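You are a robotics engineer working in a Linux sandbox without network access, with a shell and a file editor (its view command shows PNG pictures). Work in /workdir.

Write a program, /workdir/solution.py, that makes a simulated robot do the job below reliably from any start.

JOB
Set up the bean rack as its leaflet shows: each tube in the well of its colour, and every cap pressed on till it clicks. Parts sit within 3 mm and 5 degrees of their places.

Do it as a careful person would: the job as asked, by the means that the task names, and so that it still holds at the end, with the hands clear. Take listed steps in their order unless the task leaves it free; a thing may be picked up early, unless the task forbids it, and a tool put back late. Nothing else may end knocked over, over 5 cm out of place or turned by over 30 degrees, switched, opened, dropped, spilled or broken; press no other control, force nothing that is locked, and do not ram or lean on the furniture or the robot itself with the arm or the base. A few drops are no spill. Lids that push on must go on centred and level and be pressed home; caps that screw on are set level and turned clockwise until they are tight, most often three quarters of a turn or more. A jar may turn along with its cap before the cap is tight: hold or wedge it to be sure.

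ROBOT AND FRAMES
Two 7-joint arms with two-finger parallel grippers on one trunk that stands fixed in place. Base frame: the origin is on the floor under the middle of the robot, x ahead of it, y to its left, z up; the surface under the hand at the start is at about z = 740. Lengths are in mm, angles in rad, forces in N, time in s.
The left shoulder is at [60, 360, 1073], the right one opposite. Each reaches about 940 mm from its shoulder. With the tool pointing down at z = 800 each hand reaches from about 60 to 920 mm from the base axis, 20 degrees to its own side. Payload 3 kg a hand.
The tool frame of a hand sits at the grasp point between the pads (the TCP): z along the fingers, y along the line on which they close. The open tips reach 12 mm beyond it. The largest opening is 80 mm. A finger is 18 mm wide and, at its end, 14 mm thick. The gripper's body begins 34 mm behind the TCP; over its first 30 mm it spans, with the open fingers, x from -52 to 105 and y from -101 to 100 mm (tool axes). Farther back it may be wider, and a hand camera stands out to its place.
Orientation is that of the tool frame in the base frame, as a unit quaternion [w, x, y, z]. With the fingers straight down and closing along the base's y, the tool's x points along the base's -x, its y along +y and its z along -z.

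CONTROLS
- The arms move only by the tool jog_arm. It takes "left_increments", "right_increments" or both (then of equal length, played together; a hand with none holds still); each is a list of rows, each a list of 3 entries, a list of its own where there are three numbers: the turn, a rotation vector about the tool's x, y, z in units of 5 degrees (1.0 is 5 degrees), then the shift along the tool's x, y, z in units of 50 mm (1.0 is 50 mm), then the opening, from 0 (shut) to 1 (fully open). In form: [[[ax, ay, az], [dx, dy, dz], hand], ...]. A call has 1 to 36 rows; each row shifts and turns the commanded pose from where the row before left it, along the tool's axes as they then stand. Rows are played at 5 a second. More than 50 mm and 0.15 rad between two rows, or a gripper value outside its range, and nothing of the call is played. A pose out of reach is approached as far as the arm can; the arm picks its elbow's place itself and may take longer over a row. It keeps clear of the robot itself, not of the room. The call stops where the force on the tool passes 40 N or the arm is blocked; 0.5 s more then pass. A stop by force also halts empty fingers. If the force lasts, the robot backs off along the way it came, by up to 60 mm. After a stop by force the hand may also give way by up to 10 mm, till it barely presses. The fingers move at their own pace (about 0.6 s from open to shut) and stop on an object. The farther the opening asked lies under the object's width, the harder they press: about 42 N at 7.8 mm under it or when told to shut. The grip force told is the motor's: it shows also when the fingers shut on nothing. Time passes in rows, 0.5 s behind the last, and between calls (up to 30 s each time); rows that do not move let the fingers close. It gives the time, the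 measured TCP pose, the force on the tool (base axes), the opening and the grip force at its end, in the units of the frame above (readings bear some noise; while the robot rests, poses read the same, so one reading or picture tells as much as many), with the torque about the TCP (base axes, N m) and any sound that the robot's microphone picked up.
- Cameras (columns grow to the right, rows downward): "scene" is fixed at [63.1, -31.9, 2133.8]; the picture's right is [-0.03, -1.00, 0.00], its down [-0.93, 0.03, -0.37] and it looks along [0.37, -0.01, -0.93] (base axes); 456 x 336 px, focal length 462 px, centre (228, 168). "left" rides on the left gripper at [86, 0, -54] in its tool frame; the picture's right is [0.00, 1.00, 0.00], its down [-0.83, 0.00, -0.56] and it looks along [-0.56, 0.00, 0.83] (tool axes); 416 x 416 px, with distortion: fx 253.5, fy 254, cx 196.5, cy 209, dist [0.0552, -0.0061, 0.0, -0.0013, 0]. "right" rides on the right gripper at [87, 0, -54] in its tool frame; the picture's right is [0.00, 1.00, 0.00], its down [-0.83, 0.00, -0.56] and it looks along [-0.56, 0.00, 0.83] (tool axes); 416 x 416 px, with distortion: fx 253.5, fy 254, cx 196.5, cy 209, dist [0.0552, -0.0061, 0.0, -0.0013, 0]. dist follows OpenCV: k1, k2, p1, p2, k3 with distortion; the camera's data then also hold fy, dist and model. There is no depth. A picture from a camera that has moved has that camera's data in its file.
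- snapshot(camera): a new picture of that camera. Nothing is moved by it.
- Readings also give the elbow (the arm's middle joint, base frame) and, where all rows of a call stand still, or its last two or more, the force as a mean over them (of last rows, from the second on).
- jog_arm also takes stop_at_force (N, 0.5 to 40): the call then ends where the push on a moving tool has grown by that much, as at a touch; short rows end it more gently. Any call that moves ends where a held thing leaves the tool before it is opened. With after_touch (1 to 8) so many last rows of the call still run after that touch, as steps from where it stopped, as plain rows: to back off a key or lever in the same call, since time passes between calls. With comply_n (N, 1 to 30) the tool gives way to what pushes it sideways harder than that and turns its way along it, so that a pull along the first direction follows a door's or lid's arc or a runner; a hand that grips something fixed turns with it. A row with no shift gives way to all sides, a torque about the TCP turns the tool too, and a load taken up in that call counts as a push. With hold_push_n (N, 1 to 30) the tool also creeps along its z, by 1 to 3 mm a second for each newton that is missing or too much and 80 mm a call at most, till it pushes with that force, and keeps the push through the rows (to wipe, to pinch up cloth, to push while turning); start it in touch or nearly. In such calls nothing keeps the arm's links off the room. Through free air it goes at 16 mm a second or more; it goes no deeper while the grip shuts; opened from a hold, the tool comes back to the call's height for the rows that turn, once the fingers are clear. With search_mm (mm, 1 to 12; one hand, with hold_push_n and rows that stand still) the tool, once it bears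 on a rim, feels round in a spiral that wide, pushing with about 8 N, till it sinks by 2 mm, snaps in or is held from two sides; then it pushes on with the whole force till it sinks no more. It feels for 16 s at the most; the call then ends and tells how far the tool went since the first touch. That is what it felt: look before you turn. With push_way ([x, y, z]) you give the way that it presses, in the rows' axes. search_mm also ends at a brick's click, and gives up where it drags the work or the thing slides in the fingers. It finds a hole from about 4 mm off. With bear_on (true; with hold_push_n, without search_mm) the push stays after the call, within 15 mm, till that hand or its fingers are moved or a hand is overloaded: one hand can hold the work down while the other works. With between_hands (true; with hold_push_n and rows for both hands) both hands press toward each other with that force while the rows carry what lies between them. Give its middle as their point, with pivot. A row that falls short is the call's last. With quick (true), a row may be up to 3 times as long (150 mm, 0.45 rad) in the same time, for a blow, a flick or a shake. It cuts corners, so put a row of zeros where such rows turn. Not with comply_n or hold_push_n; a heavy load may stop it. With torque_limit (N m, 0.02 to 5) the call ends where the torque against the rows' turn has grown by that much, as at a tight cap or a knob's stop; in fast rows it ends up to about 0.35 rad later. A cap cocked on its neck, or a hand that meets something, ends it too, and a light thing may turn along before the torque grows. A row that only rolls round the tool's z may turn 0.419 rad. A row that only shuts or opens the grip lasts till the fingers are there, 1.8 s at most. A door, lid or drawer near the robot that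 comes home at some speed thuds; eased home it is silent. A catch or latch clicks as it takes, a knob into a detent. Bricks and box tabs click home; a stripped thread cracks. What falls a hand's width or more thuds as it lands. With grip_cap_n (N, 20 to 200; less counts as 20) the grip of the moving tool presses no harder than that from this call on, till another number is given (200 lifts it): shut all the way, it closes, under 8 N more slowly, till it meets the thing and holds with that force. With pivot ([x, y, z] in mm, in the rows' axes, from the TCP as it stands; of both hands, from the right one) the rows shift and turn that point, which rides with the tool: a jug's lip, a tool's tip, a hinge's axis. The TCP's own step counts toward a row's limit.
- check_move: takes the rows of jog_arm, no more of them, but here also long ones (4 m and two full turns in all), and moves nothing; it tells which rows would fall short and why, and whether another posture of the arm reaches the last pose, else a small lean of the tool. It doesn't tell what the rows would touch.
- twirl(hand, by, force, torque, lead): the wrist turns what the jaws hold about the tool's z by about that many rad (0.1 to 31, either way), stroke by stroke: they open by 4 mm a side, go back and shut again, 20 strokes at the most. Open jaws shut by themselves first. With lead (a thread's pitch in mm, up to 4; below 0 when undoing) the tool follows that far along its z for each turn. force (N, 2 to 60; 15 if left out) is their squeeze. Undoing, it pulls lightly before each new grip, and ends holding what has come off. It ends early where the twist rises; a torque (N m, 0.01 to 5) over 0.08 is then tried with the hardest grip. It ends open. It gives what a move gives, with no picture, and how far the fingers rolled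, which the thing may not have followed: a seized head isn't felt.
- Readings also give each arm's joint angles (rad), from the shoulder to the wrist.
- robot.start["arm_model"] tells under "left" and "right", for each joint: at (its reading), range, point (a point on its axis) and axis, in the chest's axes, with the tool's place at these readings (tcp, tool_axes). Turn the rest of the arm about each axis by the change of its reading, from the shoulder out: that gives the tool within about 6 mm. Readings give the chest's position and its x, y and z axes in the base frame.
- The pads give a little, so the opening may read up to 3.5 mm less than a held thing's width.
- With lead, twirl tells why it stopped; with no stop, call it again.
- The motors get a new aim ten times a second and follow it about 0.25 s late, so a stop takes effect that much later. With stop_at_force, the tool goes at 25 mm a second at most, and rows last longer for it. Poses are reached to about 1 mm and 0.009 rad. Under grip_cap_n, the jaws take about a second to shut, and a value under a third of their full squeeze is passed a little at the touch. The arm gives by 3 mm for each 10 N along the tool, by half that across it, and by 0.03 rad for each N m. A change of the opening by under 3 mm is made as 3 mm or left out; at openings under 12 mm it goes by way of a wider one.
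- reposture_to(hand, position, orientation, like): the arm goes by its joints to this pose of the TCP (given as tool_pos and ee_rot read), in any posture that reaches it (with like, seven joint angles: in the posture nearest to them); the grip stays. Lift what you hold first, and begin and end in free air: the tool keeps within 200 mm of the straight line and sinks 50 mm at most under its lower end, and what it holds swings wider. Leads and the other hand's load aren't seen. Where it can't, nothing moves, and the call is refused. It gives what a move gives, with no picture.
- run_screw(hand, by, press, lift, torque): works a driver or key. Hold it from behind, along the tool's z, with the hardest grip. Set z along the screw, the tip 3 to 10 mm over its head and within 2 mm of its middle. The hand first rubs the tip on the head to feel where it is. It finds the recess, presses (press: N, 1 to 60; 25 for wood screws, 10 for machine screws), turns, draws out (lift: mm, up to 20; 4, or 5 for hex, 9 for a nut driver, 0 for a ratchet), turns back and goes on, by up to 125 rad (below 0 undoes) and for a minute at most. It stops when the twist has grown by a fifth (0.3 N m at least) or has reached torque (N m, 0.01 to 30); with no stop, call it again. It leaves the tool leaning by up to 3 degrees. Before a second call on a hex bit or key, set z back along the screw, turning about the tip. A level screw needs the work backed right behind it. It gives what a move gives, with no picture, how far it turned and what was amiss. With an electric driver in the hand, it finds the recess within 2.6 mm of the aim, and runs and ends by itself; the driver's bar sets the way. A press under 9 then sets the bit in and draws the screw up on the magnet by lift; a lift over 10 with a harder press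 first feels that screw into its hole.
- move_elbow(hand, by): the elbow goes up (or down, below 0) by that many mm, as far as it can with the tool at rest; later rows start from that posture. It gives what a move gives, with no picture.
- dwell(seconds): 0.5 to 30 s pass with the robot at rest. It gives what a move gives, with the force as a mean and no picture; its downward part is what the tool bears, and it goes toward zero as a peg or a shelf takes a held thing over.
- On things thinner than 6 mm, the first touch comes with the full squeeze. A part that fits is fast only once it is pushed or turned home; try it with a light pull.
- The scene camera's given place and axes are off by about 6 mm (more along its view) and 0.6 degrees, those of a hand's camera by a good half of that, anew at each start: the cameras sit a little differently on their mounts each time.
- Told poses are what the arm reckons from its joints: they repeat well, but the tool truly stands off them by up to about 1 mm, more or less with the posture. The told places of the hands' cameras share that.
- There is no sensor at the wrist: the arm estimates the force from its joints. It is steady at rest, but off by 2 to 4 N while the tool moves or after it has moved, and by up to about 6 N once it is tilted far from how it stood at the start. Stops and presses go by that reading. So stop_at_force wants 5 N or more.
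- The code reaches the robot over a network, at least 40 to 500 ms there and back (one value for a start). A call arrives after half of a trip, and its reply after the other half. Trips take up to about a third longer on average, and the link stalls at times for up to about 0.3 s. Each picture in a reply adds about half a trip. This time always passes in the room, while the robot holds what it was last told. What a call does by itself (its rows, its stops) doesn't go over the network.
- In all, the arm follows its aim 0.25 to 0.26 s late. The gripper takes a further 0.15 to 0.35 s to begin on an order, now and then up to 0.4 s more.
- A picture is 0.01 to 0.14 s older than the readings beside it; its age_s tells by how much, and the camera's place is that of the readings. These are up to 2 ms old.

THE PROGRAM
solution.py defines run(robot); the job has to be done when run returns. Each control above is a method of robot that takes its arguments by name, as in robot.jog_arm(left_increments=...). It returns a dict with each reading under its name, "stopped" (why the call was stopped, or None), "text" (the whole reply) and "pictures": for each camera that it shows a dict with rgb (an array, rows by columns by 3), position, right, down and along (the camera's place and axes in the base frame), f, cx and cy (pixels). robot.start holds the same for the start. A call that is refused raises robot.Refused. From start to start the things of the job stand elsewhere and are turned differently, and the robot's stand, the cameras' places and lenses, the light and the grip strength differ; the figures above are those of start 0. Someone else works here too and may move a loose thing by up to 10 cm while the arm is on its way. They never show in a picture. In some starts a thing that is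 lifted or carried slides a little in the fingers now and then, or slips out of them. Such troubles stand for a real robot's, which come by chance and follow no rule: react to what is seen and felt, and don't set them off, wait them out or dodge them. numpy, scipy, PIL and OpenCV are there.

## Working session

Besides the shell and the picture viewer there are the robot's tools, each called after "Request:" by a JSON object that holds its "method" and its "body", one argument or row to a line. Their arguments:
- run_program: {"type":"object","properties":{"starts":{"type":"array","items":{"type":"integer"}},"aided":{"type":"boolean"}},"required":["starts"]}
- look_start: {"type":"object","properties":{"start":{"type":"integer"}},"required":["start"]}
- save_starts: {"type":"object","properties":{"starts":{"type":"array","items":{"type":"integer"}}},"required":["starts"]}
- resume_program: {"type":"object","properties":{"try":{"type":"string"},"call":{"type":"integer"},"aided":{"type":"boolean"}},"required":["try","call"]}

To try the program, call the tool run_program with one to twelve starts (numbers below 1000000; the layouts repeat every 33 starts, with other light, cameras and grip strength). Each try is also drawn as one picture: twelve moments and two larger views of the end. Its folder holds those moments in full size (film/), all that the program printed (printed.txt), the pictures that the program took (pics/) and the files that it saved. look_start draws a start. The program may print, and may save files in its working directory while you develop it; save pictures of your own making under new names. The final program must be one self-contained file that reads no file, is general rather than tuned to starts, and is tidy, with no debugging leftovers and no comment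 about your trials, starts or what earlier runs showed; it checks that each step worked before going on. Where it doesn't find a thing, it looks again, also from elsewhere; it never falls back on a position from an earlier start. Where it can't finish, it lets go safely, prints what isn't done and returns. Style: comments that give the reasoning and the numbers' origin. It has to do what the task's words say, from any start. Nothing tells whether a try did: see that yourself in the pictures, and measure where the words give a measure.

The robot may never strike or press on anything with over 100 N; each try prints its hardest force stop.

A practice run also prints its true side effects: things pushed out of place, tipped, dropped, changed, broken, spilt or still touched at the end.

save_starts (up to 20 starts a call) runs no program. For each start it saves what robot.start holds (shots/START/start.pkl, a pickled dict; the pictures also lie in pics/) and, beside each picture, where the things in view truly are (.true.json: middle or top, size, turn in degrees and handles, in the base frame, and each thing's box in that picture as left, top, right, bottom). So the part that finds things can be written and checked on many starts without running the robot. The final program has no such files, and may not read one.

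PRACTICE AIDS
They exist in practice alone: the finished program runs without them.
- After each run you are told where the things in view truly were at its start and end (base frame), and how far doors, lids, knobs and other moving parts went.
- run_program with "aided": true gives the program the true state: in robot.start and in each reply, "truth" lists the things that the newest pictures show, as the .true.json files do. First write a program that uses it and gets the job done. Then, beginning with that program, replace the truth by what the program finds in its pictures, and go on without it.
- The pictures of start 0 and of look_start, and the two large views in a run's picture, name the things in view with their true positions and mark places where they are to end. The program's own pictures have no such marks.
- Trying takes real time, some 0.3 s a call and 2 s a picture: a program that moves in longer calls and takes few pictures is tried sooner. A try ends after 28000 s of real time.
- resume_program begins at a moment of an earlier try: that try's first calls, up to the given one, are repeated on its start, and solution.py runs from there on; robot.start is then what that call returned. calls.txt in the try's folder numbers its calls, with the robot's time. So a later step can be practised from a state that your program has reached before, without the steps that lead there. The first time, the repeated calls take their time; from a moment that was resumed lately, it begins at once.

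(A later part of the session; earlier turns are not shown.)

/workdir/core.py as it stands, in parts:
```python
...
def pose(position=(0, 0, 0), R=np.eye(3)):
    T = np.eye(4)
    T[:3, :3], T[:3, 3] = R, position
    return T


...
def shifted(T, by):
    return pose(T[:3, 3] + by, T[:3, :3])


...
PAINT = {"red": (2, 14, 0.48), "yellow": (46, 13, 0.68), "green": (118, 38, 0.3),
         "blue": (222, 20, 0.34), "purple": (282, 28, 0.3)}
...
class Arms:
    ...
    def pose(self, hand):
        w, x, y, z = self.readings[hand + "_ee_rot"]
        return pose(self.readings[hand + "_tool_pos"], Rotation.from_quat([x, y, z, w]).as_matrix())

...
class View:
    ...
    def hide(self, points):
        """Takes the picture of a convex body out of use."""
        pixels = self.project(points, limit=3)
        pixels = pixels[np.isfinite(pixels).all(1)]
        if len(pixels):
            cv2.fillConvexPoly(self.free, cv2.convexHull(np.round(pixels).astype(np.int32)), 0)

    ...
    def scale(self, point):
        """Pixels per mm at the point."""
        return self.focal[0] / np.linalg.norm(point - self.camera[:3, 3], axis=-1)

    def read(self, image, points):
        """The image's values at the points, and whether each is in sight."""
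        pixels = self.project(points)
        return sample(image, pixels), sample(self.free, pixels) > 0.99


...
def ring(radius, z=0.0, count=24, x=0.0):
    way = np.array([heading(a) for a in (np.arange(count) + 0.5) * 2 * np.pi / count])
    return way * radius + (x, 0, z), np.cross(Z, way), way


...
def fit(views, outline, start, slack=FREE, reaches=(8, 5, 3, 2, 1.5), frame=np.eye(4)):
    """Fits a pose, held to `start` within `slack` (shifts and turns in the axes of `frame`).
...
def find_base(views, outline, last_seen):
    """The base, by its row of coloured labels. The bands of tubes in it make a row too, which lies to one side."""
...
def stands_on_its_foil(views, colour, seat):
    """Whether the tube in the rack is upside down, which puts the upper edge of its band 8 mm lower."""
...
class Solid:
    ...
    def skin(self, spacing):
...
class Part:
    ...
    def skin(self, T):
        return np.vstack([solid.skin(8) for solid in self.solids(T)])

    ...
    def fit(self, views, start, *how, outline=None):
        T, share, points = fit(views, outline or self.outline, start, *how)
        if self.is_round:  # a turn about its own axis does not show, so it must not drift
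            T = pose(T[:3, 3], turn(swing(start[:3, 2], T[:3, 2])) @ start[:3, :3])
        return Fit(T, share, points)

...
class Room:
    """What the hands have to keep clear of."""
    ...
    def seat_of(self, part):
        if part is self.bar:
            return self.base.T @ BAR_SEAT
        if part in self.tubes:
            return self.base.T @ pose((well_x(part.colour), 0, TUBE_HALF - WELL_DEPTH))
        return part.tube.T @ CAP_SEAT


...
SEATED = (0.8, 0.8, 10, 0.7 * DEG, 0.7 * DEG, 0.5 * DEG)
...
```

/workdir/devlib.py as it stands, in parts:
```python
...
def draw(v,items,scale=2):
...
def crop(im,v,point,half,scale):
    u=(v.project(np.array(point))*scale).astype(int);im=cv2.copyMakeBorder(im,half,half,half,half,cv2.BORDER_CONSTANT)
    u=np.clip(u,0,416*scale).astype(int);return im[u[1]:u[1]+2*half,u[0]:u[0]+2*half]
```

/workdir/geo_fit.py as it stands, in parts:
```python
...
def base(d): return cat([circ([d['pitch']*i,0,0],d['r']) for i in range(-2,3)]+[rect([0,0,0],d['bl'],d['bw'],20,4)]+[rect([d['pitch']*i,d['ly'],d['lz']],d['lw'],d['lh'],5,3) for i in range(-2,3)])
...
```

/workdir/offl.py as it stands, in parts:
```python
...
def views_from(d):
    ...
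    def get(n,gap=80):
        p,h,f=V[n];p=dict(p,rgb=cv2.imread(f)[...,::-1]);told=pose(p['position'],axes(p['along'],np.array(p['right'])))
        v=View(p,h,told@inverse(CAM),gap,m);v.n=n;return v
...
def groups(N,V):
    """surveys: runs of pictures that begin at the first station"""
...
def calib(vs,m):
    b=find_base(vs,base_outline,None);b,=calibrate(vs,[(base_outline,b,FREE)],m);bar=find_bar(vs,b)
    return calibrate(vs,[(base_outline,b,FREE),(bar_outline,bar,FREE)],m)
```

Request:
{"method": "run_program", "body": {
  "starts": [1026,1027,1028,1029,1030,1031,1032,1033,1034,1035,1036,1037]
}}

```text
start 1026: the program ran to its end; ended at 645 s after 309 calls; force stops 0; side effects: none; picture: runs/034_start1026/film.png
truly, at the start (base frame, mm): bean rack base middle [778.0, 148.0, 788.0], turned -81.0 degrees; oak guide bar middle [615.0, 100.0, 770.0], turned -90.0 degrees; red bean tube middle [661.0, 294.0, 804.0], turned 90.0 degrees; yellow bean tube middle [672.0, 102.0, 804.0], turned -35.0 degrees; green bean tube middle [523.0, 237.0, 788.0], turned -150.0 degrees; blue bean tube middle [800.0, 358.0, 803.0], turned -147.0 degrees; purple bean tube middle [699.0, 453.0, 755.0], turned 180.0 degrees; tube cap middle [743.0, -146.0, 765.0], turned 97.0 degrees; tube cap middle [582.0, -155.0, 765.0], turned -28.0 degrees; tube cap middle [496.0, 17.0, 749.0], turned 92.0 degrees; tube cap middle [660.0, -115.0, 765.0], turned -61.0 degrees; tube cap middle [593.0, -82.0, 765.0], turned 110.0 degrees
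truly, at the end (base frame, mm): bean rack base middle [380.0, -24.0, 772.0], turned -90.0 degrees; oak guide bar middle [386.0, -24.0, 797.0], turned -90.0 degrees; red bean tube middle [386.0, 76.0, 800.0], turned 44.0 degrees; yellow bean tube middle [386.0, 27.0, 800.0], turned -81.0 degrees; green bean tube middle [385.0, -24.0, 800.0], turned 179.0 degrees; blue bean tube middle [386.0, -73.0, 800.0], turned 123.0 degrees; purple bean tube middle [386.0, -124.0, 800.0], turned 57.0 degrees; tube cap middle [385.0, -24.0, 842.0], turned 126.0 degrees; tube cap middle [386.0, -73.0, 842.0], turned -2.0 degrees; tube cap middle [386.0, -124.0, 842.0], turned -61.0 degrees; tube cap middle [386.0, 27.0, 842.0], turned -32.0 degrees; tube cap middle [386.0, 76.0, 842.0], turned 140.0 degrees; red napkin middle [653.0, -379.0, 748.0], its own corners [[622.0, -252.0, 741.0], [691.0, -434.0, 754.0], [669.0, -332.0, 755.0], [780.0, -385.0, 749.0]], 36% lying open
Trouble: the fingers missed the cap for the blue tube
The rack is set up, and all five caps have clicked.

start 1027: the program ran to its end; ended at 913 s after 428 calls; force stops 0; side effects: none; picture: runs/034_start1027/film.png
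truly, at the start (base frame, mm): bean rack base middle [749.0, -7.0, 788.0], turned -90.0 degrees; oak guide bar middle [615.0, -8.0, 770.0], turned -90.0 degrees; red bean tube middle [637.0, 314.0, 788.0], turned -81.0 degrees; yellow bean tube middle [806.0, 189.0, 803.0], turned -18.0 degrees; green bean tube middle [575.0, 252.0, 804.0], turned -118.0 degrees; blue bean tube middle [796.0, 247.0, 803.0], turned 116.0 degrees; purple bean tube middle [689.0, 182.0, 803.0], turned -90.0 degrees; tube cap middle [548.0, -144.0, 758.0], turned -117.0 degrees; tube cap middle [585.0, -237.0, 765.0], turned -108.0 degrees; tube cap middle [869.0, 45.0, 749.0], turned 97.0 degrees; tube cap middle [657.0, -286.0, 765.0], turned -36.0 degrees; tube cap middle [681.0, -203.0, 765.0], turned 38.0 degrees; rack parts board middle [690.0, -8.0, 752.0], turned -90.0 degrees; red napkin middle [653.0, -479.0, 748.0], its own corners [[622.0, -352.0, 741.0], [691.0, -534.0, 754.0], [669.0, -432.0, 755.0], [780.0, -485.0, 749.0]], 36% lying open
truly, at the end (base frame, mm): bean rack base middle [378.0, -8.0, 772.0], turned -90.0 degrees; oak guide bar middle [384.0, -7.0, 797.0], turned -90.0 degrees; red bean tube middle [384.0, 93.0, 800.0], turned -80.0 degrees; yellow bean tube middle [383.0, 42.0, 799.0], turned -77.0 degrees; green bean tube middle [385.0, -8.0, 800.0], turned -147.0 degrees; blue bean tube middle [385.0, -57.0, 800.0], turned 79.0 degrees; purple bean tube middle [384.0, -107.0, 800.0], turned -135.0 degrees; tube cap middle [385.0, -8.0, 842.0], turned 57.0 degrees; tube cap middle [384.0, 93.0, 842.0], turned -64.0 degrees; tube cap middle [385.0, -57.0, 842.0], turned -75.0 degrees; tube cap middle [384.0, -107.0, 842.0], turned -5.0 degrees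; tube cap middle [383.0, 42.0, 842.0], turned 150.0 degrees; red napkin middle [653.0, -479.0, 748.0], its own corners [[622.0, -352.0, 741.0], [691.0, -534.0, 754.0], [669.0, -432.0, 755.0], [780.0, -485.0, 749.0]], 36% lying open
Trouble: the cap for the red tube has left the fingers
Trouble: the cap for the red tube has left the fingers
Trouble: the cap for the yellow tube has left the fingers
The rack is set up, and all five caps have clicked.

start 1028: the program ran to its end; ended at 725 s after 293 calls; force stops 0; side effects: none; picture: runs/034_start1028/film.png
truly, at the start (base frame, mm): bean rack base middle [784.0, 27.0, 785.0], turned 0.0 degrees; oak guide bar middle [567.0, -53.0, 770.0], turned -88.0 degrees; red bean tube middle [445.0, 97.0, 755.0], turned 94.0 degrees; yellow bean tube middle [681.0, 142.0, 803.0], turned -111.0 degrees; green bean tube middle [548.0, 229.0, 804.0], turned 55.0 degrees; blue bean tube middle [636.0, 208.0, 803.0], turned 39.0 degrees; purple bean tube middle [640.0, -121.0, 804.0], turned -30.0 degrees; tube cap middle [688.0, -391.0, 749.0], turned 174.0 degrees; tube cap middle [723.0, -178.0, 765.0], turned -163.0 degrees; tube cap middle [711.0, -60.0, 765.0], turned -119.0 degrees; tube cap middle [552.0, -310.0, 765.0], turned -177.0 degrees; tube cap middle [456.0, -253.0, 749.0], turned -77.0 degrees; rack parts board middle [642.0, -50.0, 752.0], turned -88.0 degrees; bean rack leaflet middle [903.0, -333.0, 873.0], turned -89.0 degrees
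truly, at the end (base frame, mm): bean rack base middle [327.0, 10.0, 772.0], turned -88.0 degrees; oak guide bar middle [333.0, 10.0, 797.0], turned -88.0 degrees; red bean tube middle [328.0, 110.0, 799.0], turned 103.0 degrees; yellow bean tube middle [332.0, 61.0, 800.0], turned -144.0 degrees; green bean tube middle [332.0, 10.0, 800.0], turned 13.0 degrees; blue bean tube middle [334.0, -40.0, 800.0], turned -3.0 degrees; purple bean tube middle [336.0, -90.0, 800.0], turned 13.0 degrees; tube cap middle [336.0, -90.0, 842.0], turned -133.0 degrees; tube cap middle [332.0, 10.0, 842.0], turned -115.0 degrees; tube cap middle [328.0, 110.0, 842.0], turned -86.0 degrees; tube cap middle [332.0, 61.0, 842.0], turned -115.0 degrees; tube cap middle [334.0, -40.0, 842.0], turned 111.0 degrees
The rack is set up, and all five caps have clicked.

start 1029: the program ran to its end; ended at 553 s after 257 calls; force stops 0; side effects: none; picture: runs/034_start1029/film.png
truly, at the start (base frame, mm): bean rack base middle [699.0, -50.0, 788.0], turned -90.0 degrees; oak guide bar middle [565.0, -50.0, 770.0], turned -90.0 degrees; red bean tube middle [464.0, 33.0, 788.0], turned -30.0 degrees; yellow bean tube middle [836.0, 162.0, 755.0], turned 89.0 degrees; green bean tube middle [540.0, 199.0, 804.0], turned -85.0 degrees; blue bean tube middle [713.0, 209.0, 803.0], turned 134.0 degrees; purple bean tube middle [645.0, 183.0, 803.0], turned -41.0 degrees; tube cap middle [568.0, -296.0, 765.0], turned -144.0 degrees; tube cap middle [497.0, -171.0, 758.0], turned 172.0 degrees; tube cap middle [499.0, -27.0, 758.0], turned -99.0 degrees; tube cap middle [627.0, -177.0, 765.0], turned -95.0 degrees; tube cap middle [732.0, -320.0, 765.0], turned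 -147.0 degrees; rack parts board middle [640.0, -50.0, 752.0], turned -90.0 degrees
truly, at the end (base frame, mm): bean rack base middle [330.0, 0.0, 772.0], turned -90.0 degrees; oak guide bar middle [336.0, 0.0, 797.0], turned -90.0 degrees; red bean tube middle [337.0, 100.0, 800.0], turned -60.0 degrees; yellow bean tube middle [336.0, 51.0, 800.0], turned 27.0 degrees; green bean tube middle [337.0, 1.0, 800.0], turned -130.0 degrees; blue bean tube middle [336.0, -50.0, 800.0], turned 74.0 degrees; purple bean tube middle [337.0, -99.0, 800.0], turned -86.0 degrees; tube cap middle [336.0, -50.0, 842.0], turned -114.0 degrees; tube cap middle [337.0, 1.0, 842.0], turned 130.0 degrees; tube cap middle [337.0, 100.0, 842.0], turned -145.0 degrees; tube cap middle [336.0, 51.0, 842.0], turned -50.0 degrees; tube cap middle [337.0, -99.0, 842.0], turned -102.0 degrees
The rack is set up, and all five caps have clicked.

start 1030: the program ran to its end; ended at 534 s after 239 calls; force stops 0; side effects: none; picture: runs/034_start1030/film.png
truly, at the start (base frame, mm): bean rack base middle [699.0, 50.0, 788.0], turned -90.0 degrees; oak guide bar middle [565.0, 50.0, 770.0], turned -90.0 degrees; red bean tube middle [559.0, 237.0, 804.0], turned 39.0 degrees; yellow bean tube middle [745.0, 282.0, 803.0], turned -23.0 degrees; green bean tube middle [482.0, 243.0, 788.0], turned -32.0 degrees; blue bean tube middle [726.0, 232.0, 803.0], turned 12.0 degrees; purple bean tube middle [672.0, 265.0, 803.0], turned -161.0 degrees; tube cap middle [528.0, -171.0, 765.0], turned -65.0 degrees; tube cap middle [637.0, -206.0, 765.0], turned -162.0 degrees; tube cap middle [732.0, -288.0, 749.0], turned -107.0 degrees; tube cap middle [513.0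, -244.0, 757.0], turned 44.0 degrees; tube cap middle [497.0, 24.0, 758.0], turned 18.0 degrees; rack parts board middle [640.0, 50.0, 752.0], turned -90.0 degrees; red napkin middle [603.0, -429.0, 748.0], its own corners [[572.0, -302.0, 741.0], [641.0, -484.0, 754.0], [619.0, -382.0, 755.0], [730.0, -435.0, 749.0]], 36% lying open; bean rack leaflet middle [888.0, -206.0, 873.0], turned -89.0 degrees
truly, at the end (base frame, mm): bean rack base middle [329.0, 1.0, 772.0], turned -90.0 degrees; oak guide bar middle [335.0, 0.0, 797.0], turned -90.0 degrees; red bean tube middle [334.0, 100.0, 800.0], turned 9.0 degrees; yellow bean tube middle [336.0, 51.0, 800.0], turned -55.0 degrees; green bean tube middle [335.0, 1.0, 800.0], turned -61.0 degrees; blue bean tube middle [335.0, -50.0, 800.0], turned -33.0 degrees; purple bean tube middle [335.0, -100.0, 800.0], turned 154.0 degrees; tube cap middle [335.0, 1.0, 842.0], turned -35.0 degrees; tube cap middle [336.0, 51.0, 842.0], turned -118.0 degrees; tube cap middle [335.0, -100.0, 842.0], turned 122.0 degrees; tube cap middle [335.0, -50.0, 842.0], turned 81.0 degrees; tube cap middle [334.0, 100.0, 842.0], turned 75.0 degrees; red napkin middle [603.0, -429.0, 748.0], its own corners [[572.0, -302.0, 741.0], [641.0, -484.0, 754.0], [619.0, -382.0, 755.0], [730.0, -435.0, 749.0]], 36% lying open
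The rack is set up, and all five caps have clicked.

start 1031: the program ran to its end; ended at 719 s after 340 calls; force stops 0; side effects: none; picture: runs/034_start1031/film.png
truly, at the start (base frame, mm): bean rack base middle [775.0, -12.0, 786.0], turned 9.0 degrees; oak guide bar middle [565.0, -64.0, 770.0], turned -89.0 degrees; red bean tube middle [564.0, 158.0, 804.0], turned 151.0 degrees; yellow bean tube middle [673.0, 117.0, 803.0], turned 88.0 degrees; green bean tube middle [547.0, 266.0, 788.0], turned -166.0 degrees; blue bean tube middle [722.0, 80.0, 803.0], turned -169.0 degrees; purple bean tube middle [752.0, 195.0, 803.0], turned -71.0 degrees; tube cap middle [553.0, -354.0, 765.0], turned -145.0 degrees; tube cap middle [691.0, -316.0, 765.0], turned 91.0 degrees; tube cap middle [735.0, -176.0, 765.0], turned 129.0 degrees; tube cap middle [618.0, -352.0, 765.0], turned -154.0 degrees; tube cap middle [659.0, -209.0, 765.0], turned -72.0 degrees; rack parts board middle [640.0, -63.0, 752.0], turned -89.0 degrees; red napkin middle [603.0, -529.0, 748.0], its own corners [[572.0, -402.0, 741.0], [641.0, -584.0, 754.0], [619.0, -482.0, 755.0], [730.0, -535.0, 749.0]], 36% lying open; bean rack leaflet middle [913.0, -333.0, 873.0], turned -91.0 degrees
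truly, at the end (base frame, mm): bean rack base middle [330.0, -19.0, 772.0], turned -89.0 degrees; oak guide bar middle [336.0, -19.0, 797.0], turned -89.0 degrees; red bean tube middle [333.0, 82.0, 800.0], turned 124.0 degrees; yellow bean tube middle [334.0, 32.0, 800.0], turned 57.0 degrees; green bean tube middle [335.0, -18.0, 800.0], turned 150.0 degrees; blue bean tube middle [336.0, -68.0, 799.0], turned -155.0 degrees; purple bean tube middle [339.0, -119.0, 800.0], turned -160.0 degrees; tube cap middle [335.0, -18.0, 842.0], turned -99.0 degrees; tube cap middle [339.0, -119.0, 842.0], turned -161.0 degrees; tube cap middle [334.0, 32.0, 842.0], turned -170.0 degrees; tube cap middle [336.0, -68.0, 842.0], turned -138.0 degrees; tube cap middle [333.0, 82.0, 842.0], turned -25.0 degrees
Trouble: the blue tube has left the fingers
Trouble: the cap for the purple tube has left the fingers
The rack is set up, and all five caps have clicked.

start 1032: the program ran to its end; ended at 574 s after 270 calls; force stops 0; side effects: none; picture: runs/034_start1032/film.png
truly, at the start (base frame, mm): bean rack base middle [699.0, 50.0, 788.0], turned -90.0 degrees; oak guide bar middle [565.0, 50.0, 770.0], turned -90.0 degrees; red bean tube middle [592.0, 402.0, 755.0], turned 180.0 degrees; yellow bean tube middle [835.0, 282.0, 755.0], turned -89.0 degrees; green bean tube middle [520.0, 269.0, 804.0], turned 173.0 degrees; blue bean tube middle [700.0, 286.0, 803.0], turned 88.0 degrees; purple bean tube middle [628.0, 204.0, 804.0], turned -4.0 degrees; tube cap middle [529.0, -254.0, 757.0], turned 132.0 degrees; tube cap middle [729.0, -221.0, 765.0], turned -29.0 degrees; tube cap middle [663.0, -188.0, 765.0], turned 84.0 degrees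; tube cap middle [632.0, -252.0, 758.0], turned 140.0 degrees; tube cap middle [547.0, -147.0, 765.0], turned 57.0 degrees; rack parts board middle [640.0, 50.0, 752.0], turned -90.0 degrees; red napkin middle [603.0, -429.0, 748.0], its own corners [[572.0, -302.0, 741.0], [641.0, -484.0, 754.0], [619.0, -382.0, 755.0], [730.0, -435.0, 749.0]], 36% lying open; bean rack leaflet middle [904.0, -239.0, 873.0], turned -92.0 degrees
truly, at the end (base frame, mm): bean rack base middle [329.0, 1.0, 772.0], turned -90.0 degrees; oak guide bar middle [334.0, 2.0, 797.0], turned -90.0 degrees; red bean tube middle [333.0, 102.0, 800.0], turned 4.0 degrees; yellow bean tube middle [333.0, 52.0, 799.0], turned -123.0 degrees; green bean tube middle [334.0, 1.0, 800.0], turned 145.0 degrees; blue bean tube middle [335.0, -48.0, 800.0], turned 33.0 degrees; purple bean tube middle [335.0, -98.0, 800.0], turned -49.0 degrees; tube cap middle [335.0, -98.0, 842.0], turned 129.0 degrees; tube cap middle [334.0, 1.0, 842.0], turned 46.0 degrees; tube cap middle [333.0, 52.0, 842.0], turned 131.0 degrees; tube cap middle [335.0, -48.0, 842.0], turned 122.0 degrees; tube cap middle [333.0, 102.0, 842.0], turned 88.0 degrees; red napkin middle [603.0, -429.0, 748.0], its own corners [[572.0, -302.0, 741.0], [641.0, -484.0, 754.0], [619.0, -382.0, 755.0], [730.0, -435.0, 749.0]], 36% lying open
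The rack is set up, and all five caps have clicked.

start 1033: the program ran to its end; ended at 497 s after 257 calls; force stops 0; side effects: none; picture: runs/034_start1033/film.png
truly, at the start (base frame, mm): bean rack base middle [830.0, 94.0, 788.0], turned 100.0 degrees; oak guide bar middle [665.0, 100.0, 770.0], turned -90.0 degrees; red bean tube middle [717.0, 307.0, 804.0], turned -137.0 degrees; yellow bean tube middle [836.0, 346.0, 803.0], turned -175.0 degrees; green bean tube middle [630.0, 347.0, 804.0], turned 131.0 degrees; blue bean tube middle [739.0, 463.0, 755.0], turned 177.0 degrees; purple bean tube middle [720.0, 53.0, 804.0], turned -1.0 degrees; tube cap middle [793.0, -149.0, 765.0], turned -33.0 degrees; tube cap middle [714.0, -86.0, 765.0], turned 66.0 degrees; tube cap middle [729.0, -160.0, 765.0], turned -78.0 degrees; tube cap middle [657.0, -204.0, 758.0], turned 48.0 degrees; tube cap middle [625.0, -123.0, 765.0], turned -162.0 degrees; rack parts board middle [740.0, 100.0, 752.0], turned -90.0 degrees; red napkin middle [703.0, -379.0, 748.0], its own corners [[672.0, -252.0, 741.0], [741.0, -434.0, 754.0], [719.0, -332.0, 755.0], [830.0, -385.0, 749.0]], 36% lying open
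truly, at the end (base frame, mm): bean rack base middle [456.0, 0.0, 772.0], turned 90.0 degrees; oak guide bar middle [451.0, 0.0, 797.0], turned -90.0 degrees; red bean tube middle [450.0, -100.0, 800.0], turned 178.0 degrees; yellow bean tube middle [451.0, -49.0, 800.0], turned 140.0 degrees; green bean tube middle [450.0, 0.0, 800.0], turned 56.0 degrees; blue bean tube middle [451.0, 50.0, 799.0], turned -59.0 degrees; purple bean tube middle [451.0, 101.0, 800.0], turned -46.0 degrees; tube cap middle [451.0, 101.0, 842.0], turned -3.0 degrees; tube cap middle [451.0, 50.0, 842.0], turned 81.0 degrees; tube cap middle [451.0, -49.0, 842.0], turned -48.0 degrees; tube cap middle [450.0, 0.0, 842.0], turned 39.0 degrees; tube cap middle [450.0, -100.0, 842.0], turned -161.0 degrees; red napkin middle [703.0, -379.0, 748.0], its own corners [[672.0, -252.0, 741.0], [741.0, -434.0, 754.0], [719.0, -332.0, 755.0], [830.0, -385.0, 749.0]], 36% lying open
The rack is set up, and all five caps have clicked.

start 1034: the program ran to its end; ended at 698 s after 316 calls; force stops 0; side effects: none; picture: runs/034_start1034/film.png
truly, at the start (base frame, mm): bean rack base middle [708.0, 0.0, 788.0], turned -94.0 degrees; oak guide bar middle [572.0, -16.0, 770.0], turned -91.0 degrees; red bean tube middle [557.0, 224.0, 804.0], turned -68.0 degrees; yellow bean tube middle [772.0, 189.0, 803.0], turned -90.0 degrees; green bean tube middle [464.0, 118.0, 788.0], turned -165.0 degrees; blue bean tube middle [655.0, 232.0, 803.0], turned 71.0 degrees; purple bean tube middle [625.0, -81.0, 804.0], turned 9.0 degrees; tube cap middle [730.0, -207.0, 765.0], turned 89.0 degrees; tube cap middle [458.0, -205.0, 749.0], turned 168.0 degrees; tube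 cap middle [638.0, -254.0, 765.0], turned 68.0 degrees; tube cap middle [717.0, -271.0, 765.0], turned -65.0 degrees; tube cap middle [544.0, -291.0, 765.0], turned -75.0 degrees; red napkin middle [603.0, -529.0, 748.0], its own corners [[572.0, -402.0, 741.0], [641.0, -584.0, 754.0], [619.0, -482.0, 755.0], [730.0, -535.0, 749.0]], 36% lying open; bean rack leaflet middle [909.0, -287.0, 873.0], turned -90.0 degrees; rack parts board middle [647.0, -16.0, 752.0], turned -91.0 degrees
truly, at the end (base frame, mm): bean rack base middle [337.0, -14.0, 772.0], turned -90.0 degrees; oak guide bar middle [343.0, -14.0, 797.0], turned -90.0 degrees; red bean tube middle [344.0, 86.0, 800.0], turned -102.0 degrees; yellow bean tube middle [344.0, 36.0, 800.0], turned -123.0 degrees; green bean tube middle [343.0, -14.0, 800.0], turned -119.0 degrees; blue bean tube middle [343.0, -64.0, 800.0], turned 28.0 degrees; purple bean tube middle [342.0, -114.0, 800.0], turned 36.0 degrees; tube cap middle [344.0, 86.0, 842.0], turned 147.0 degrees; tube cap middle [342.0, -114.0, 842.0], turned -109.0 degrees; tube cap middle [344.0, 36.0, 842.0], turned 127.0 degrees; tube cap middle [343.0, -64.0, 842.0], turned -34.0 degrees; tube cap middle [343.0, -14.0, 842.0], turned -45.0 degrees
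Trouble: the fingers missed the cap for the yellow tube
The rack is set up, and all five caps have clicked.

start 1035: the program ran to its end; ended at 723 s after 352 calls; force stops 0; side effects: none; picture: runs/034_start1035/film.png
truly, at the start (base frame, mm): bean rack base middle [799.0, 50.0, 788.0], turned -90.0 degrees; oak guide bar middle [665.0, 50.0, 770.0], turned -90.0 degrees; red bean tube middle [562.0, 165.0, 788.0], turned 116.0 degrees; yellow bean tube middle [668.0, 409.0, 755.0], turned 177.0 degrees; green bean tube middle [630.0, 364.0, 788.0], turned 129.0 degrees; blue bean tube middle [854.0, 270.0, 803.0], turned 50.0 degrees; purple bean tube middle [861.0, 403.0, 755.0], turned -5.0 degrees; tube cap middle [800.0, -161.0, 765.0], turned 57.0 degrees; tube cap middle [598.0, -8.0, 758.0], turned 159.0 degrees; tube cap middle [725.0, -116.0, 765.0], turned -176.0 degrees; tube cap middle [763.0, -287.0, 749.0], turned 150.0 degrees; tube cap middle [656.0, -256.0, 757.0], turned -64.0 degrees; rack parts board middle [740.0, 50.0, 752.0], turned -90.0 degrees
truly, at the end (base frame, mm): bean rack base middle [430.0, -75.0, 772.0], turned -90.0 degrees; oak guide bar middle [435.0, -76.0, 797.0], turned -90.0 degrees; red bean tube middle [434.0, 24.0, 800.0], turned 84.0 degrees; yellow bean tube middle [435.0, -25.0, 800.0], turned 11.0 degrees; green bean tube middle [436.0, -76.0, 800.0], turned -170.0 degrees; blue bean tube middle [435.0, -126.0, 799.0], turned -11.0 degrees; purple bean tube middle [435.0, -176.0, 800.0], turned 177.0 degrees; tube cap middle [435.0, -126.0, 842.0], turned 72.0 degrees; tube cap middle [434.0, 24.0, 842.0], turned -99.0 degrees; tube cap middle [435.0, -25.0, 842.0],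 turned -146.0 degrees; tube cap middle [435.0, -176.0, 842.0], turned -149.0 degrees; tube cap middle [436.0, -76.0, 842.0], turned -67.0 degrees; red napkin middle [703.0, -429.0, 748.0], its own corners [[672.0, -302.0, 741.0], [741.0, -484.0, 754.0], [719.0, -382.0, 755.0], [830.0, -435.0, 749.0]], 36% lying open
Trouble: the blue tube does not seem to sit right
Trouble: the fingers missed the cap for the red tube
The rack is set up, and all five caps have clicked.

start 1036: the program ran to its end; ended at 534 s after 261 calls; force stops 0; side effects: none; picture: runs/034_start1036/film.png
truly, at the start (base frame, mm): bean rack base middle [772.0, 21.0, 787.0], turned -6.0 degrees; oak guide bar middle [571.0, -47.0, 770.0], turned -90.0 degrees; red bean tube middle [567.0, 210.0, 804.0], turned -168.0 degrees; yellow bean tube middle [688.0, -79.0, 803.0], turned -44.0 degrees; green bean tube middle [473.0, 63.0, 788.0], turned 131.0 degrees; blue bean tube middle [831.0, 277.0, 755.0], turned 125.0 degrees; purple bean tube middle [678.0, 239.0, 803.0], turned -115.0 degrees; tube cap middle [526.0, -318.0, 765.0], turned -95.0 degrees; tube cap middle [736.0, -333.0, 765.0], turned 79.0 degrees; tube cap middle [503.0, -155.0, 758.0], turned -119.0 degrees; tube cap middle [711.0, -273.0, 765.0], turned -3.0 degrees; tube cap middle [581.0, -255.0, 765.0], turned 52.0 degrees; rack parts board middle [646.0, -48.0, 752.0], turned -90.0 degrees; red napkin middle [603.0, -529.0, 748.0], its own corners [[572.0, -402.0, 741.0], [641.0, -584.0, 754.0], [619.0, -482.0, 755.0], [730.0, -535.0, 749.0]], 36% lying open
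truly, at the end (base frame, mm): bean rack base middle [347.0, 5.0, 772.0], turned 90.0 degrees; oak guide bar middle [341.0, 5.0, 797.0], turned -90.0 degrees; red bean tube middle [341.0, -95.0, 800.0], turned 146.0 degrees; yellow bean tube middle [342.0, -44.0, 800.0], turned -31.0 degrees; green bean tube middle [341.0, 6.0, 800.0], turned 163.0 degrees; blue bean tube middle [342.0, 56.0, 799.0], turned -78.0 degrees; purple bean tube middle [341.0, 106.0, 800.0], turned -128.0 degrees; tube cap middle [342.0, 56.0, 842.0], turned -50.0 degrees; tube cap middle [341.0, 106.0, 842.0], turned 163.0 degrees; tube cap middle [341.0, -95.0, 842.0], turned -68.0 degrees; tube cap middle [341.0, 6.0, 842.0], turned 54.0 degrees; tube cap middle [342.0, -44.0, 842.0], turned 81.0 degrees
The rack is set up, and all five caps have clicked.

start 1037: the program ran to its end; ended at 622 s after 276 calls; force stops 0; side effects: none; picture: runs/034_start1037/film.png
truly, at the start (base frame, mm): bean rack base middle [749.0, 2.0, 788.0], turned -89.0 degrees; oak guide bar middle [615.0, 1.0, 770.0], turned -89.0 degrees; red bean tube middle [673.0, 213.0, 804.0], turned 73.0 degrees; yellow bean tube middle [888.0, 199.0, 755.0], turned -92.0 degrees; green bean tube middle [485.0, 176.0, 755.0], turned -92.0 degrees; blue bean tube middle [871.0, 277.0, 755.0], turned -91.0 degrees; purple bean tube middle [770.0, 210.0, 803.0], turned 12.0 degrees; tube cap middle [715.0, -272.0, 765.0], turned 69.0 degrees; tube cap middle [549.0, -99.0, 758.0], turned -138.0 degrees; tube cap middle [758.0, -179.0, 765.0], turned 61.0 degrees; tube cap middle [569.0, -275.0, 765.0], turned 115.0 degrees; tube cap middle [568.0, -183.0, 765.0], turned 44.0 degrees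; red napkin middle [653.0, -479.0, 748.0], its own corners [[622.0, -352.0, 741.0], [691.0, -534.0, 754.0], [669.0, -432.0, 755.0], [780.0, -485.0, 749.0]], 36% lying open; rack parts board middle [690.0, 1.0, 752.0], turned -89.0 degrees; bean rack leaflet middle [943.0, -268.0, 873.0], turned -90.0 degrees
truly, at the end (base frame, mm): bean rack base middle [379.0, -3.0, 772.0], turned -89.0 degrees; oak guide bar middle [386.0, -2.0, 797.0], turned -89.0 degrees; red bean tube middle [383.0, 98.0, 800.0], turned 43.0 degrees; yellow bean tube middle [385.0, 48.0, 800.0], turned -152.0 degrees; green bean tube middle [386.0, -1.0, 800.0], turned -78.0 degrees; blue bean tube middle [386.0, -53.0, 800.0], turned -145.0 degrees; purple bean tube middle [388.0, -102.0, 800.0], turned -32.0 degrees; tube cap middle [386.0, -53.0, 842.0], turned 102.0 degrees; tube cap middle [383.0, 98.0, 842.0], turned 171.0 degrees; tube cap middle [388.0, -102.0, 842.0], turned 106.0 degrees; tube cap middle [386.0, -1.0, 842.0], turned 147.0 degrees; tube cap middle [385.0, 48.0, 842.0], turned 75.0 degrees; red napkin middle [653.0, -479.0, 748.0], its own corners [[622.0, -352.0, 741.0], [691.0, -534.0, 754.0], [669.0, -432.0, 755.0], [780.0, -485.0, 749.0]], 36% lying open
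The rack is set up, and all five caps have clicked.
```

```bash
cd /workdir && cat ends.py; cat tr2.py | head -30; cat tr.py | head -30; ls runs/034_start1035/film
```

```text
import sys,glob,cv2,numpy as np,os
ims=[]
for d in sorted(glob.glob(f'runs/{sys.argv[1]}_*'),key=lambda d:int(d.split('start')[1])):
    f=sorted(p for p in glob.glob(d+'/pics/*.png') if 'scene' not in p)
    f=sorted(f,key=lambda p:int(os.path.basename(p).split('_')[0]))[-2]
    im=cv2.resize(cv2.imread(f),(320,320),interpolation=cv2.INTER_AREA);cv2.putText(im,d.split('start')[1],(4,18),0,.6,(0,255,255),2);ims.append(im)
while len(ims)%4: ims.append(np.zeros_like(ims[0]))
cv2.imwrite('m.png',np.vstack([np.hstack(ims[i:i+4]) for i in range(0,len(ims),4)]))
import sys,re
# tr2.py dir from_call to_call : compact log
d=sys.argv[1];a,b=int(sys.argv[2]),int(sys.argv[3]);n=0;prev=None
for l in open(d+'/dbg.txt'):
    m=re.search(r'#(\d+)',l);n=int(m.group(1)) if m else n
    if a<=n<=b:
        l=re.sub(r'stopped in row (\d+).*',r'stop\1',re.sub(r' +',' ',l.rstrip())).replace('jog_arm ','').replace('cap for the ','cap:')
        key=re.match(r' fit (see_grip|see_on_rack|look_again) v\d+',l);key=key and key.group(0)
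        if not(key and key==prev): print(l[:int(sys.argv[4]) if len(sys.argv)>4 else 130])
        prev=key
import sys,re
# tr.py dir [n_before] [max troubles] : context of each trouble
d=sys.argv[1];nb=int(sys.argv[2]) if len(sys.argv)>2 else 7;mx=int(sys.argv[3]) if len(sys.argv)>3 else 3;sk=int(sys.argv[4]) if len(sys.argv)>4 else 0
L=open(d+'/dbg.txt').read().split('\n');last=-1;n=0
L=[re.sub(r'stopped in row (\d+).*',r'stop\1',re.sub(r' +',' ',l)).replace('jog_arm ','').replace('cap for the ','cap:') for l in L]
for k,l in enumerate(L):
    if '!! step' in l or '!! survey' in l:
        n+=1
        if n<=sk: continue
        if n>mx+sk: break
        for x in L[max(last+1,k-nb):k+1]: print(x[:150])
        print();last=k
00_0s.png
01_27s.png
02_57s.png
03_108s.png
04_138s.png
05_178s.png
06_246s.png
07_308s.png
08_384s.png
09_477s.png
10_595s.png
11_723s.png
```

```bash
cd /workdir && python3 ends.py 034 && cat > t65.py <<'EOF'
from offl import *
rows=[]
for st in sys.argv[1:]:
    d=glob.glob(f'runs/*_start{st}')[-1];N,V,get,m=views_from(d);G=groups(N,V);print(st,[[len(x) for x in g] for g in G])
    for g in G[1:]:
        k=N.index(g[0][0]);ns=N[k-4:k];print('  ',[(n,V[n][1]) for n in ns])
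        rows.append(np.hstack([cv2.resize(cv2.imread(V[n][2]),(312,312),interpolation=cv2.INTER_AREA) for n in ns]))
cv2.imwrite('m1.png',np.vstack(rows))
EOF
OMP_NUM_THREADS=1 python3 t65.py 1035 1026 1034
```

```text
1035 [[14, 0], [14, 0], [14, 0]]
   [(158, 'left'), (160, 'left'), (167, 'left'), (174, 'left')]
   [(224, 'right'), (234, 'right'), (240, 'right'), (242, 'right')]
1026 [[14, 0], [14, 0]]
   [(232, 'right'), (239, 'right'), (249, 'right'), (252, 'right')]
1034 [[14, 0], [14, 0]]
   [(199, 'right'), (205, 'right'), (217, 'right'), (219, 'right')]
```

View /workdir/m.png

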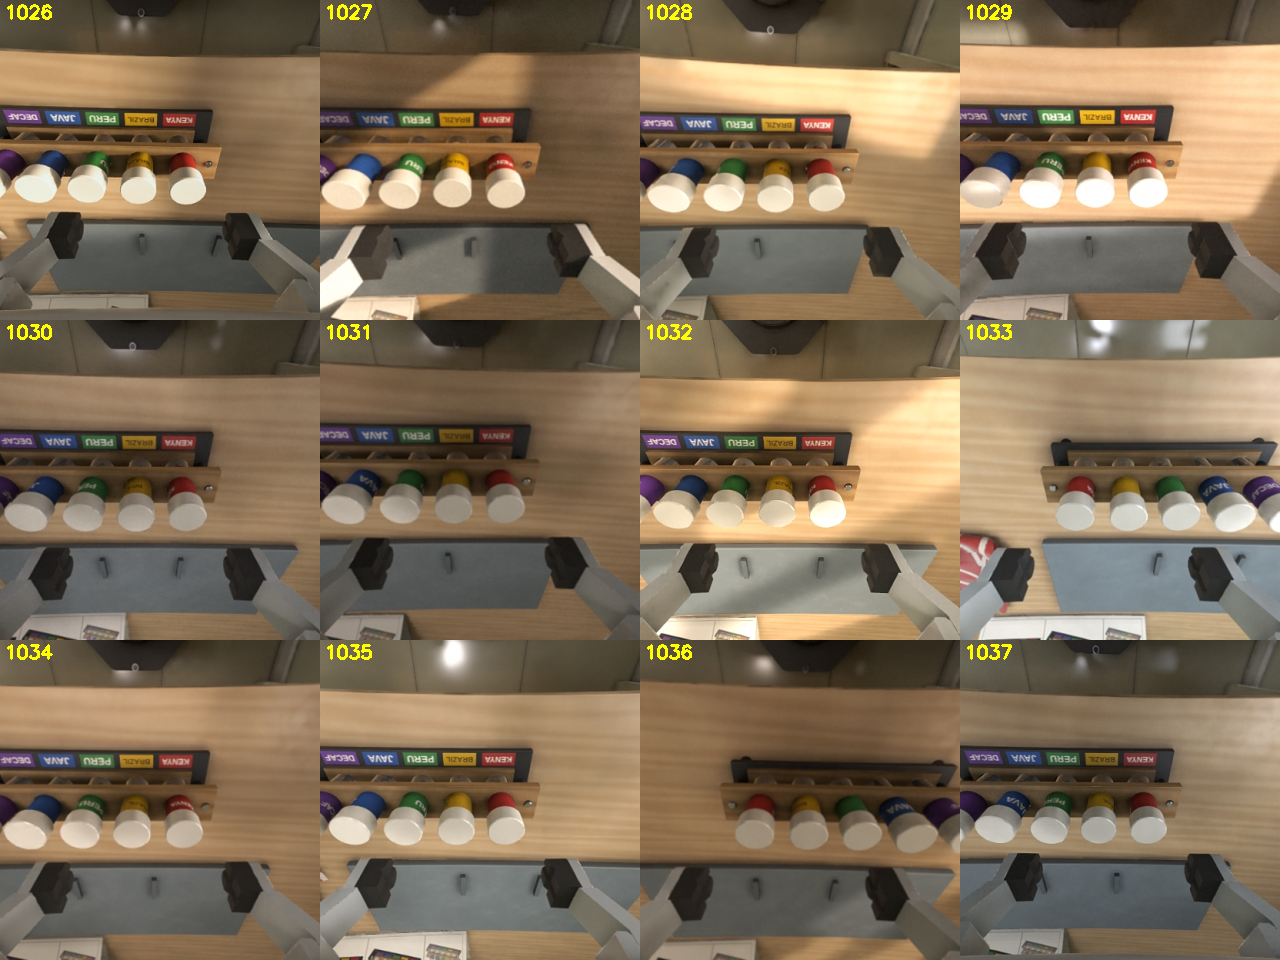

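View /workdir/m1.png

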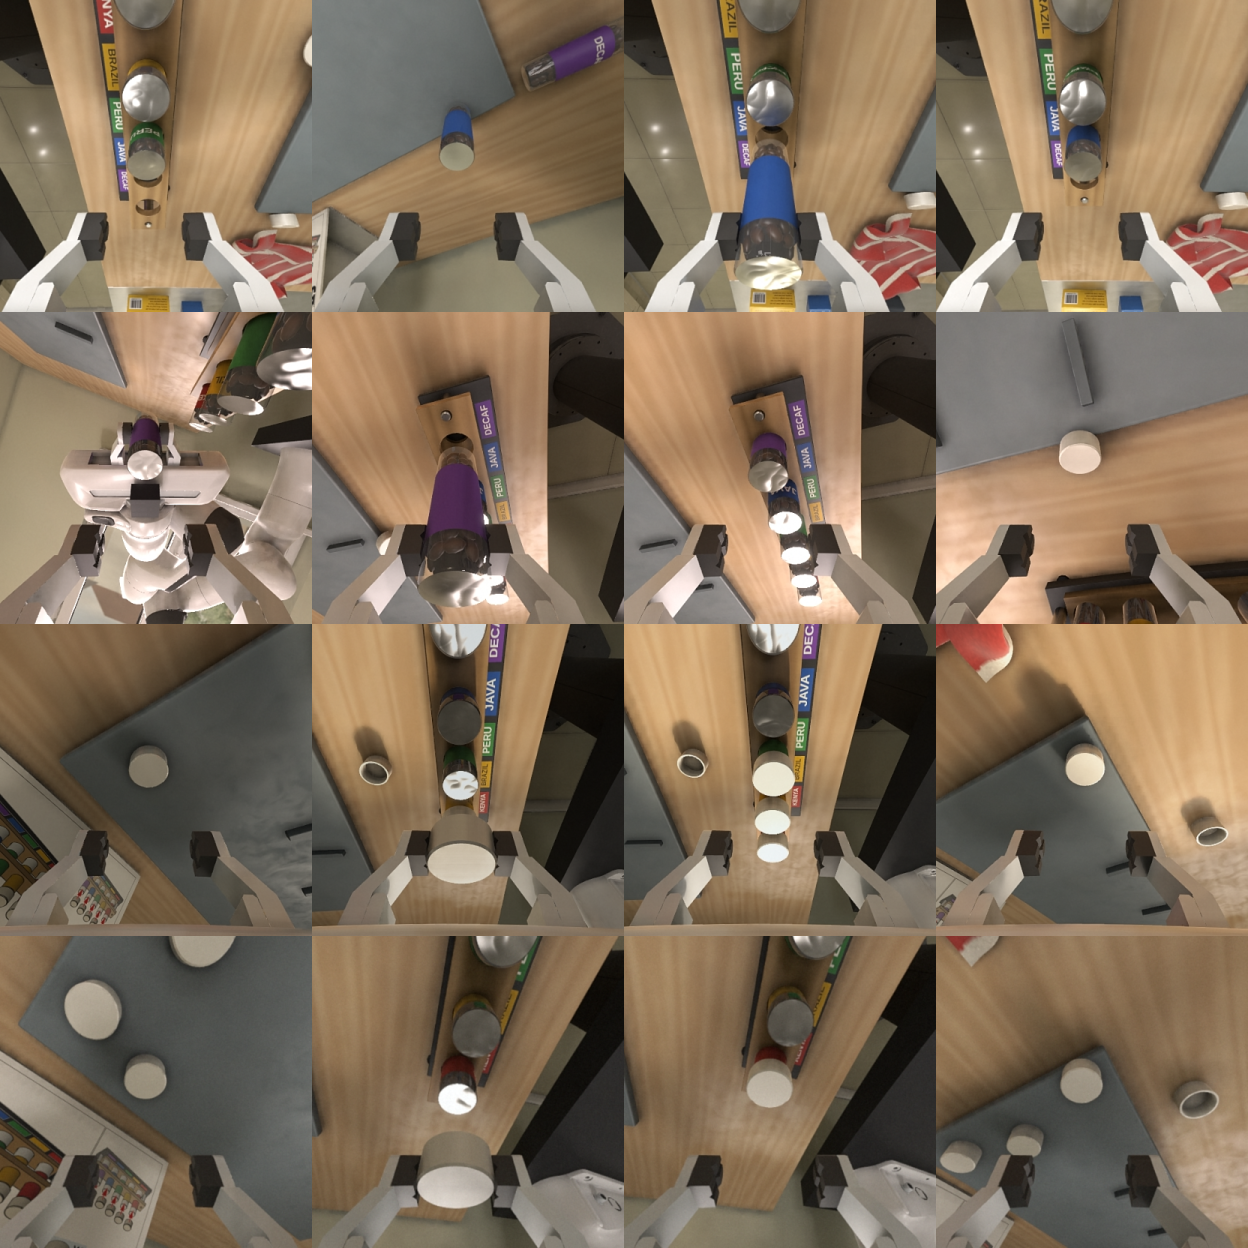

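```bash
cd /workdir && cat > t66.py <<'EOF'
from offl import *
ims=[]
for st,last,gi in ((1035,242,2),(1026,252,1),(1034,219,1)):
    d=f'runs/034_start{st}';N,V,get,m=views_from(d);G=groups(N,V);calib([get(n) for n in G[0][0]],m)
    v=get(last);P=v.tool[:3,3]+v.tool[:3,2]*95;vs=[get(n) for n in G[gi][0]]
    w=sorted([u for u in vs if u.read(u.free,P)[1]],key=lambda u:-u.scale(P))[1]
    im=draw(w,[(lambda e:[ring(18,0)+('any',)],pose(P))],2);ims.append(crop(im,w,P,200,2));print(st,P)
    if st==1035:
        v=get(174,42);b=find_base([get(n) for n in G[1][0]],rack_outline,None);r=Room();r.base.T=b;t=r.tubes[3];seat=r.seat_of(t)
        for thr in (.34,.44):
            core.PAINT['blue']=(222,20,thr);v=get(174,42)
            for u in r.tubes[:3]: v.hide(u.skin(r.seat_of(u)))
            print(thr,[(round(f.share,2),f.points,round(f.T[2,3]-seat[2,3],1)) for rise in (-4,0,5,10) for f in [t.fit([v],shifted(seat,Z*rise),SEATED,outline=t.seated_outline)]],stands_on_its_foil([v],'blue',seat))
        core.PAINT['blue']=(222,20,.34)
        ims.append(crop(draw(v,[(t.seated_outline,seat)],4),v,seat[:3,3]+Z*25,200,4))
cv2.imwrite('m.png',np.hstack(ims))
EOF
OMP_NUM_THREADS=1 python3 t66.py
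```

```text
1035 [597.4  -9.4 757.5]
0.34 [(np.float64(0.34), 64, np.float64(3.1)), (np.float64(0.34), 64, np.float64(3.2)), (np.float64(0.16), 64, np.float64(8.6)), (np.float64(0.16), 64, np.float64(9.0))] False
0.44 [(np.float64(0.36), 64, np.float64(2.7)), (np.float64(0.33), 64, np.float64(3.0)), (np.float64(0.14), 64, np.float64(8.2)), (np.float64(0.14), 64, np.float64(8.4))] False
1026 [ 582.3 -153.2  765.8]
1034 [ 543.6 -292.6  766. ]
```

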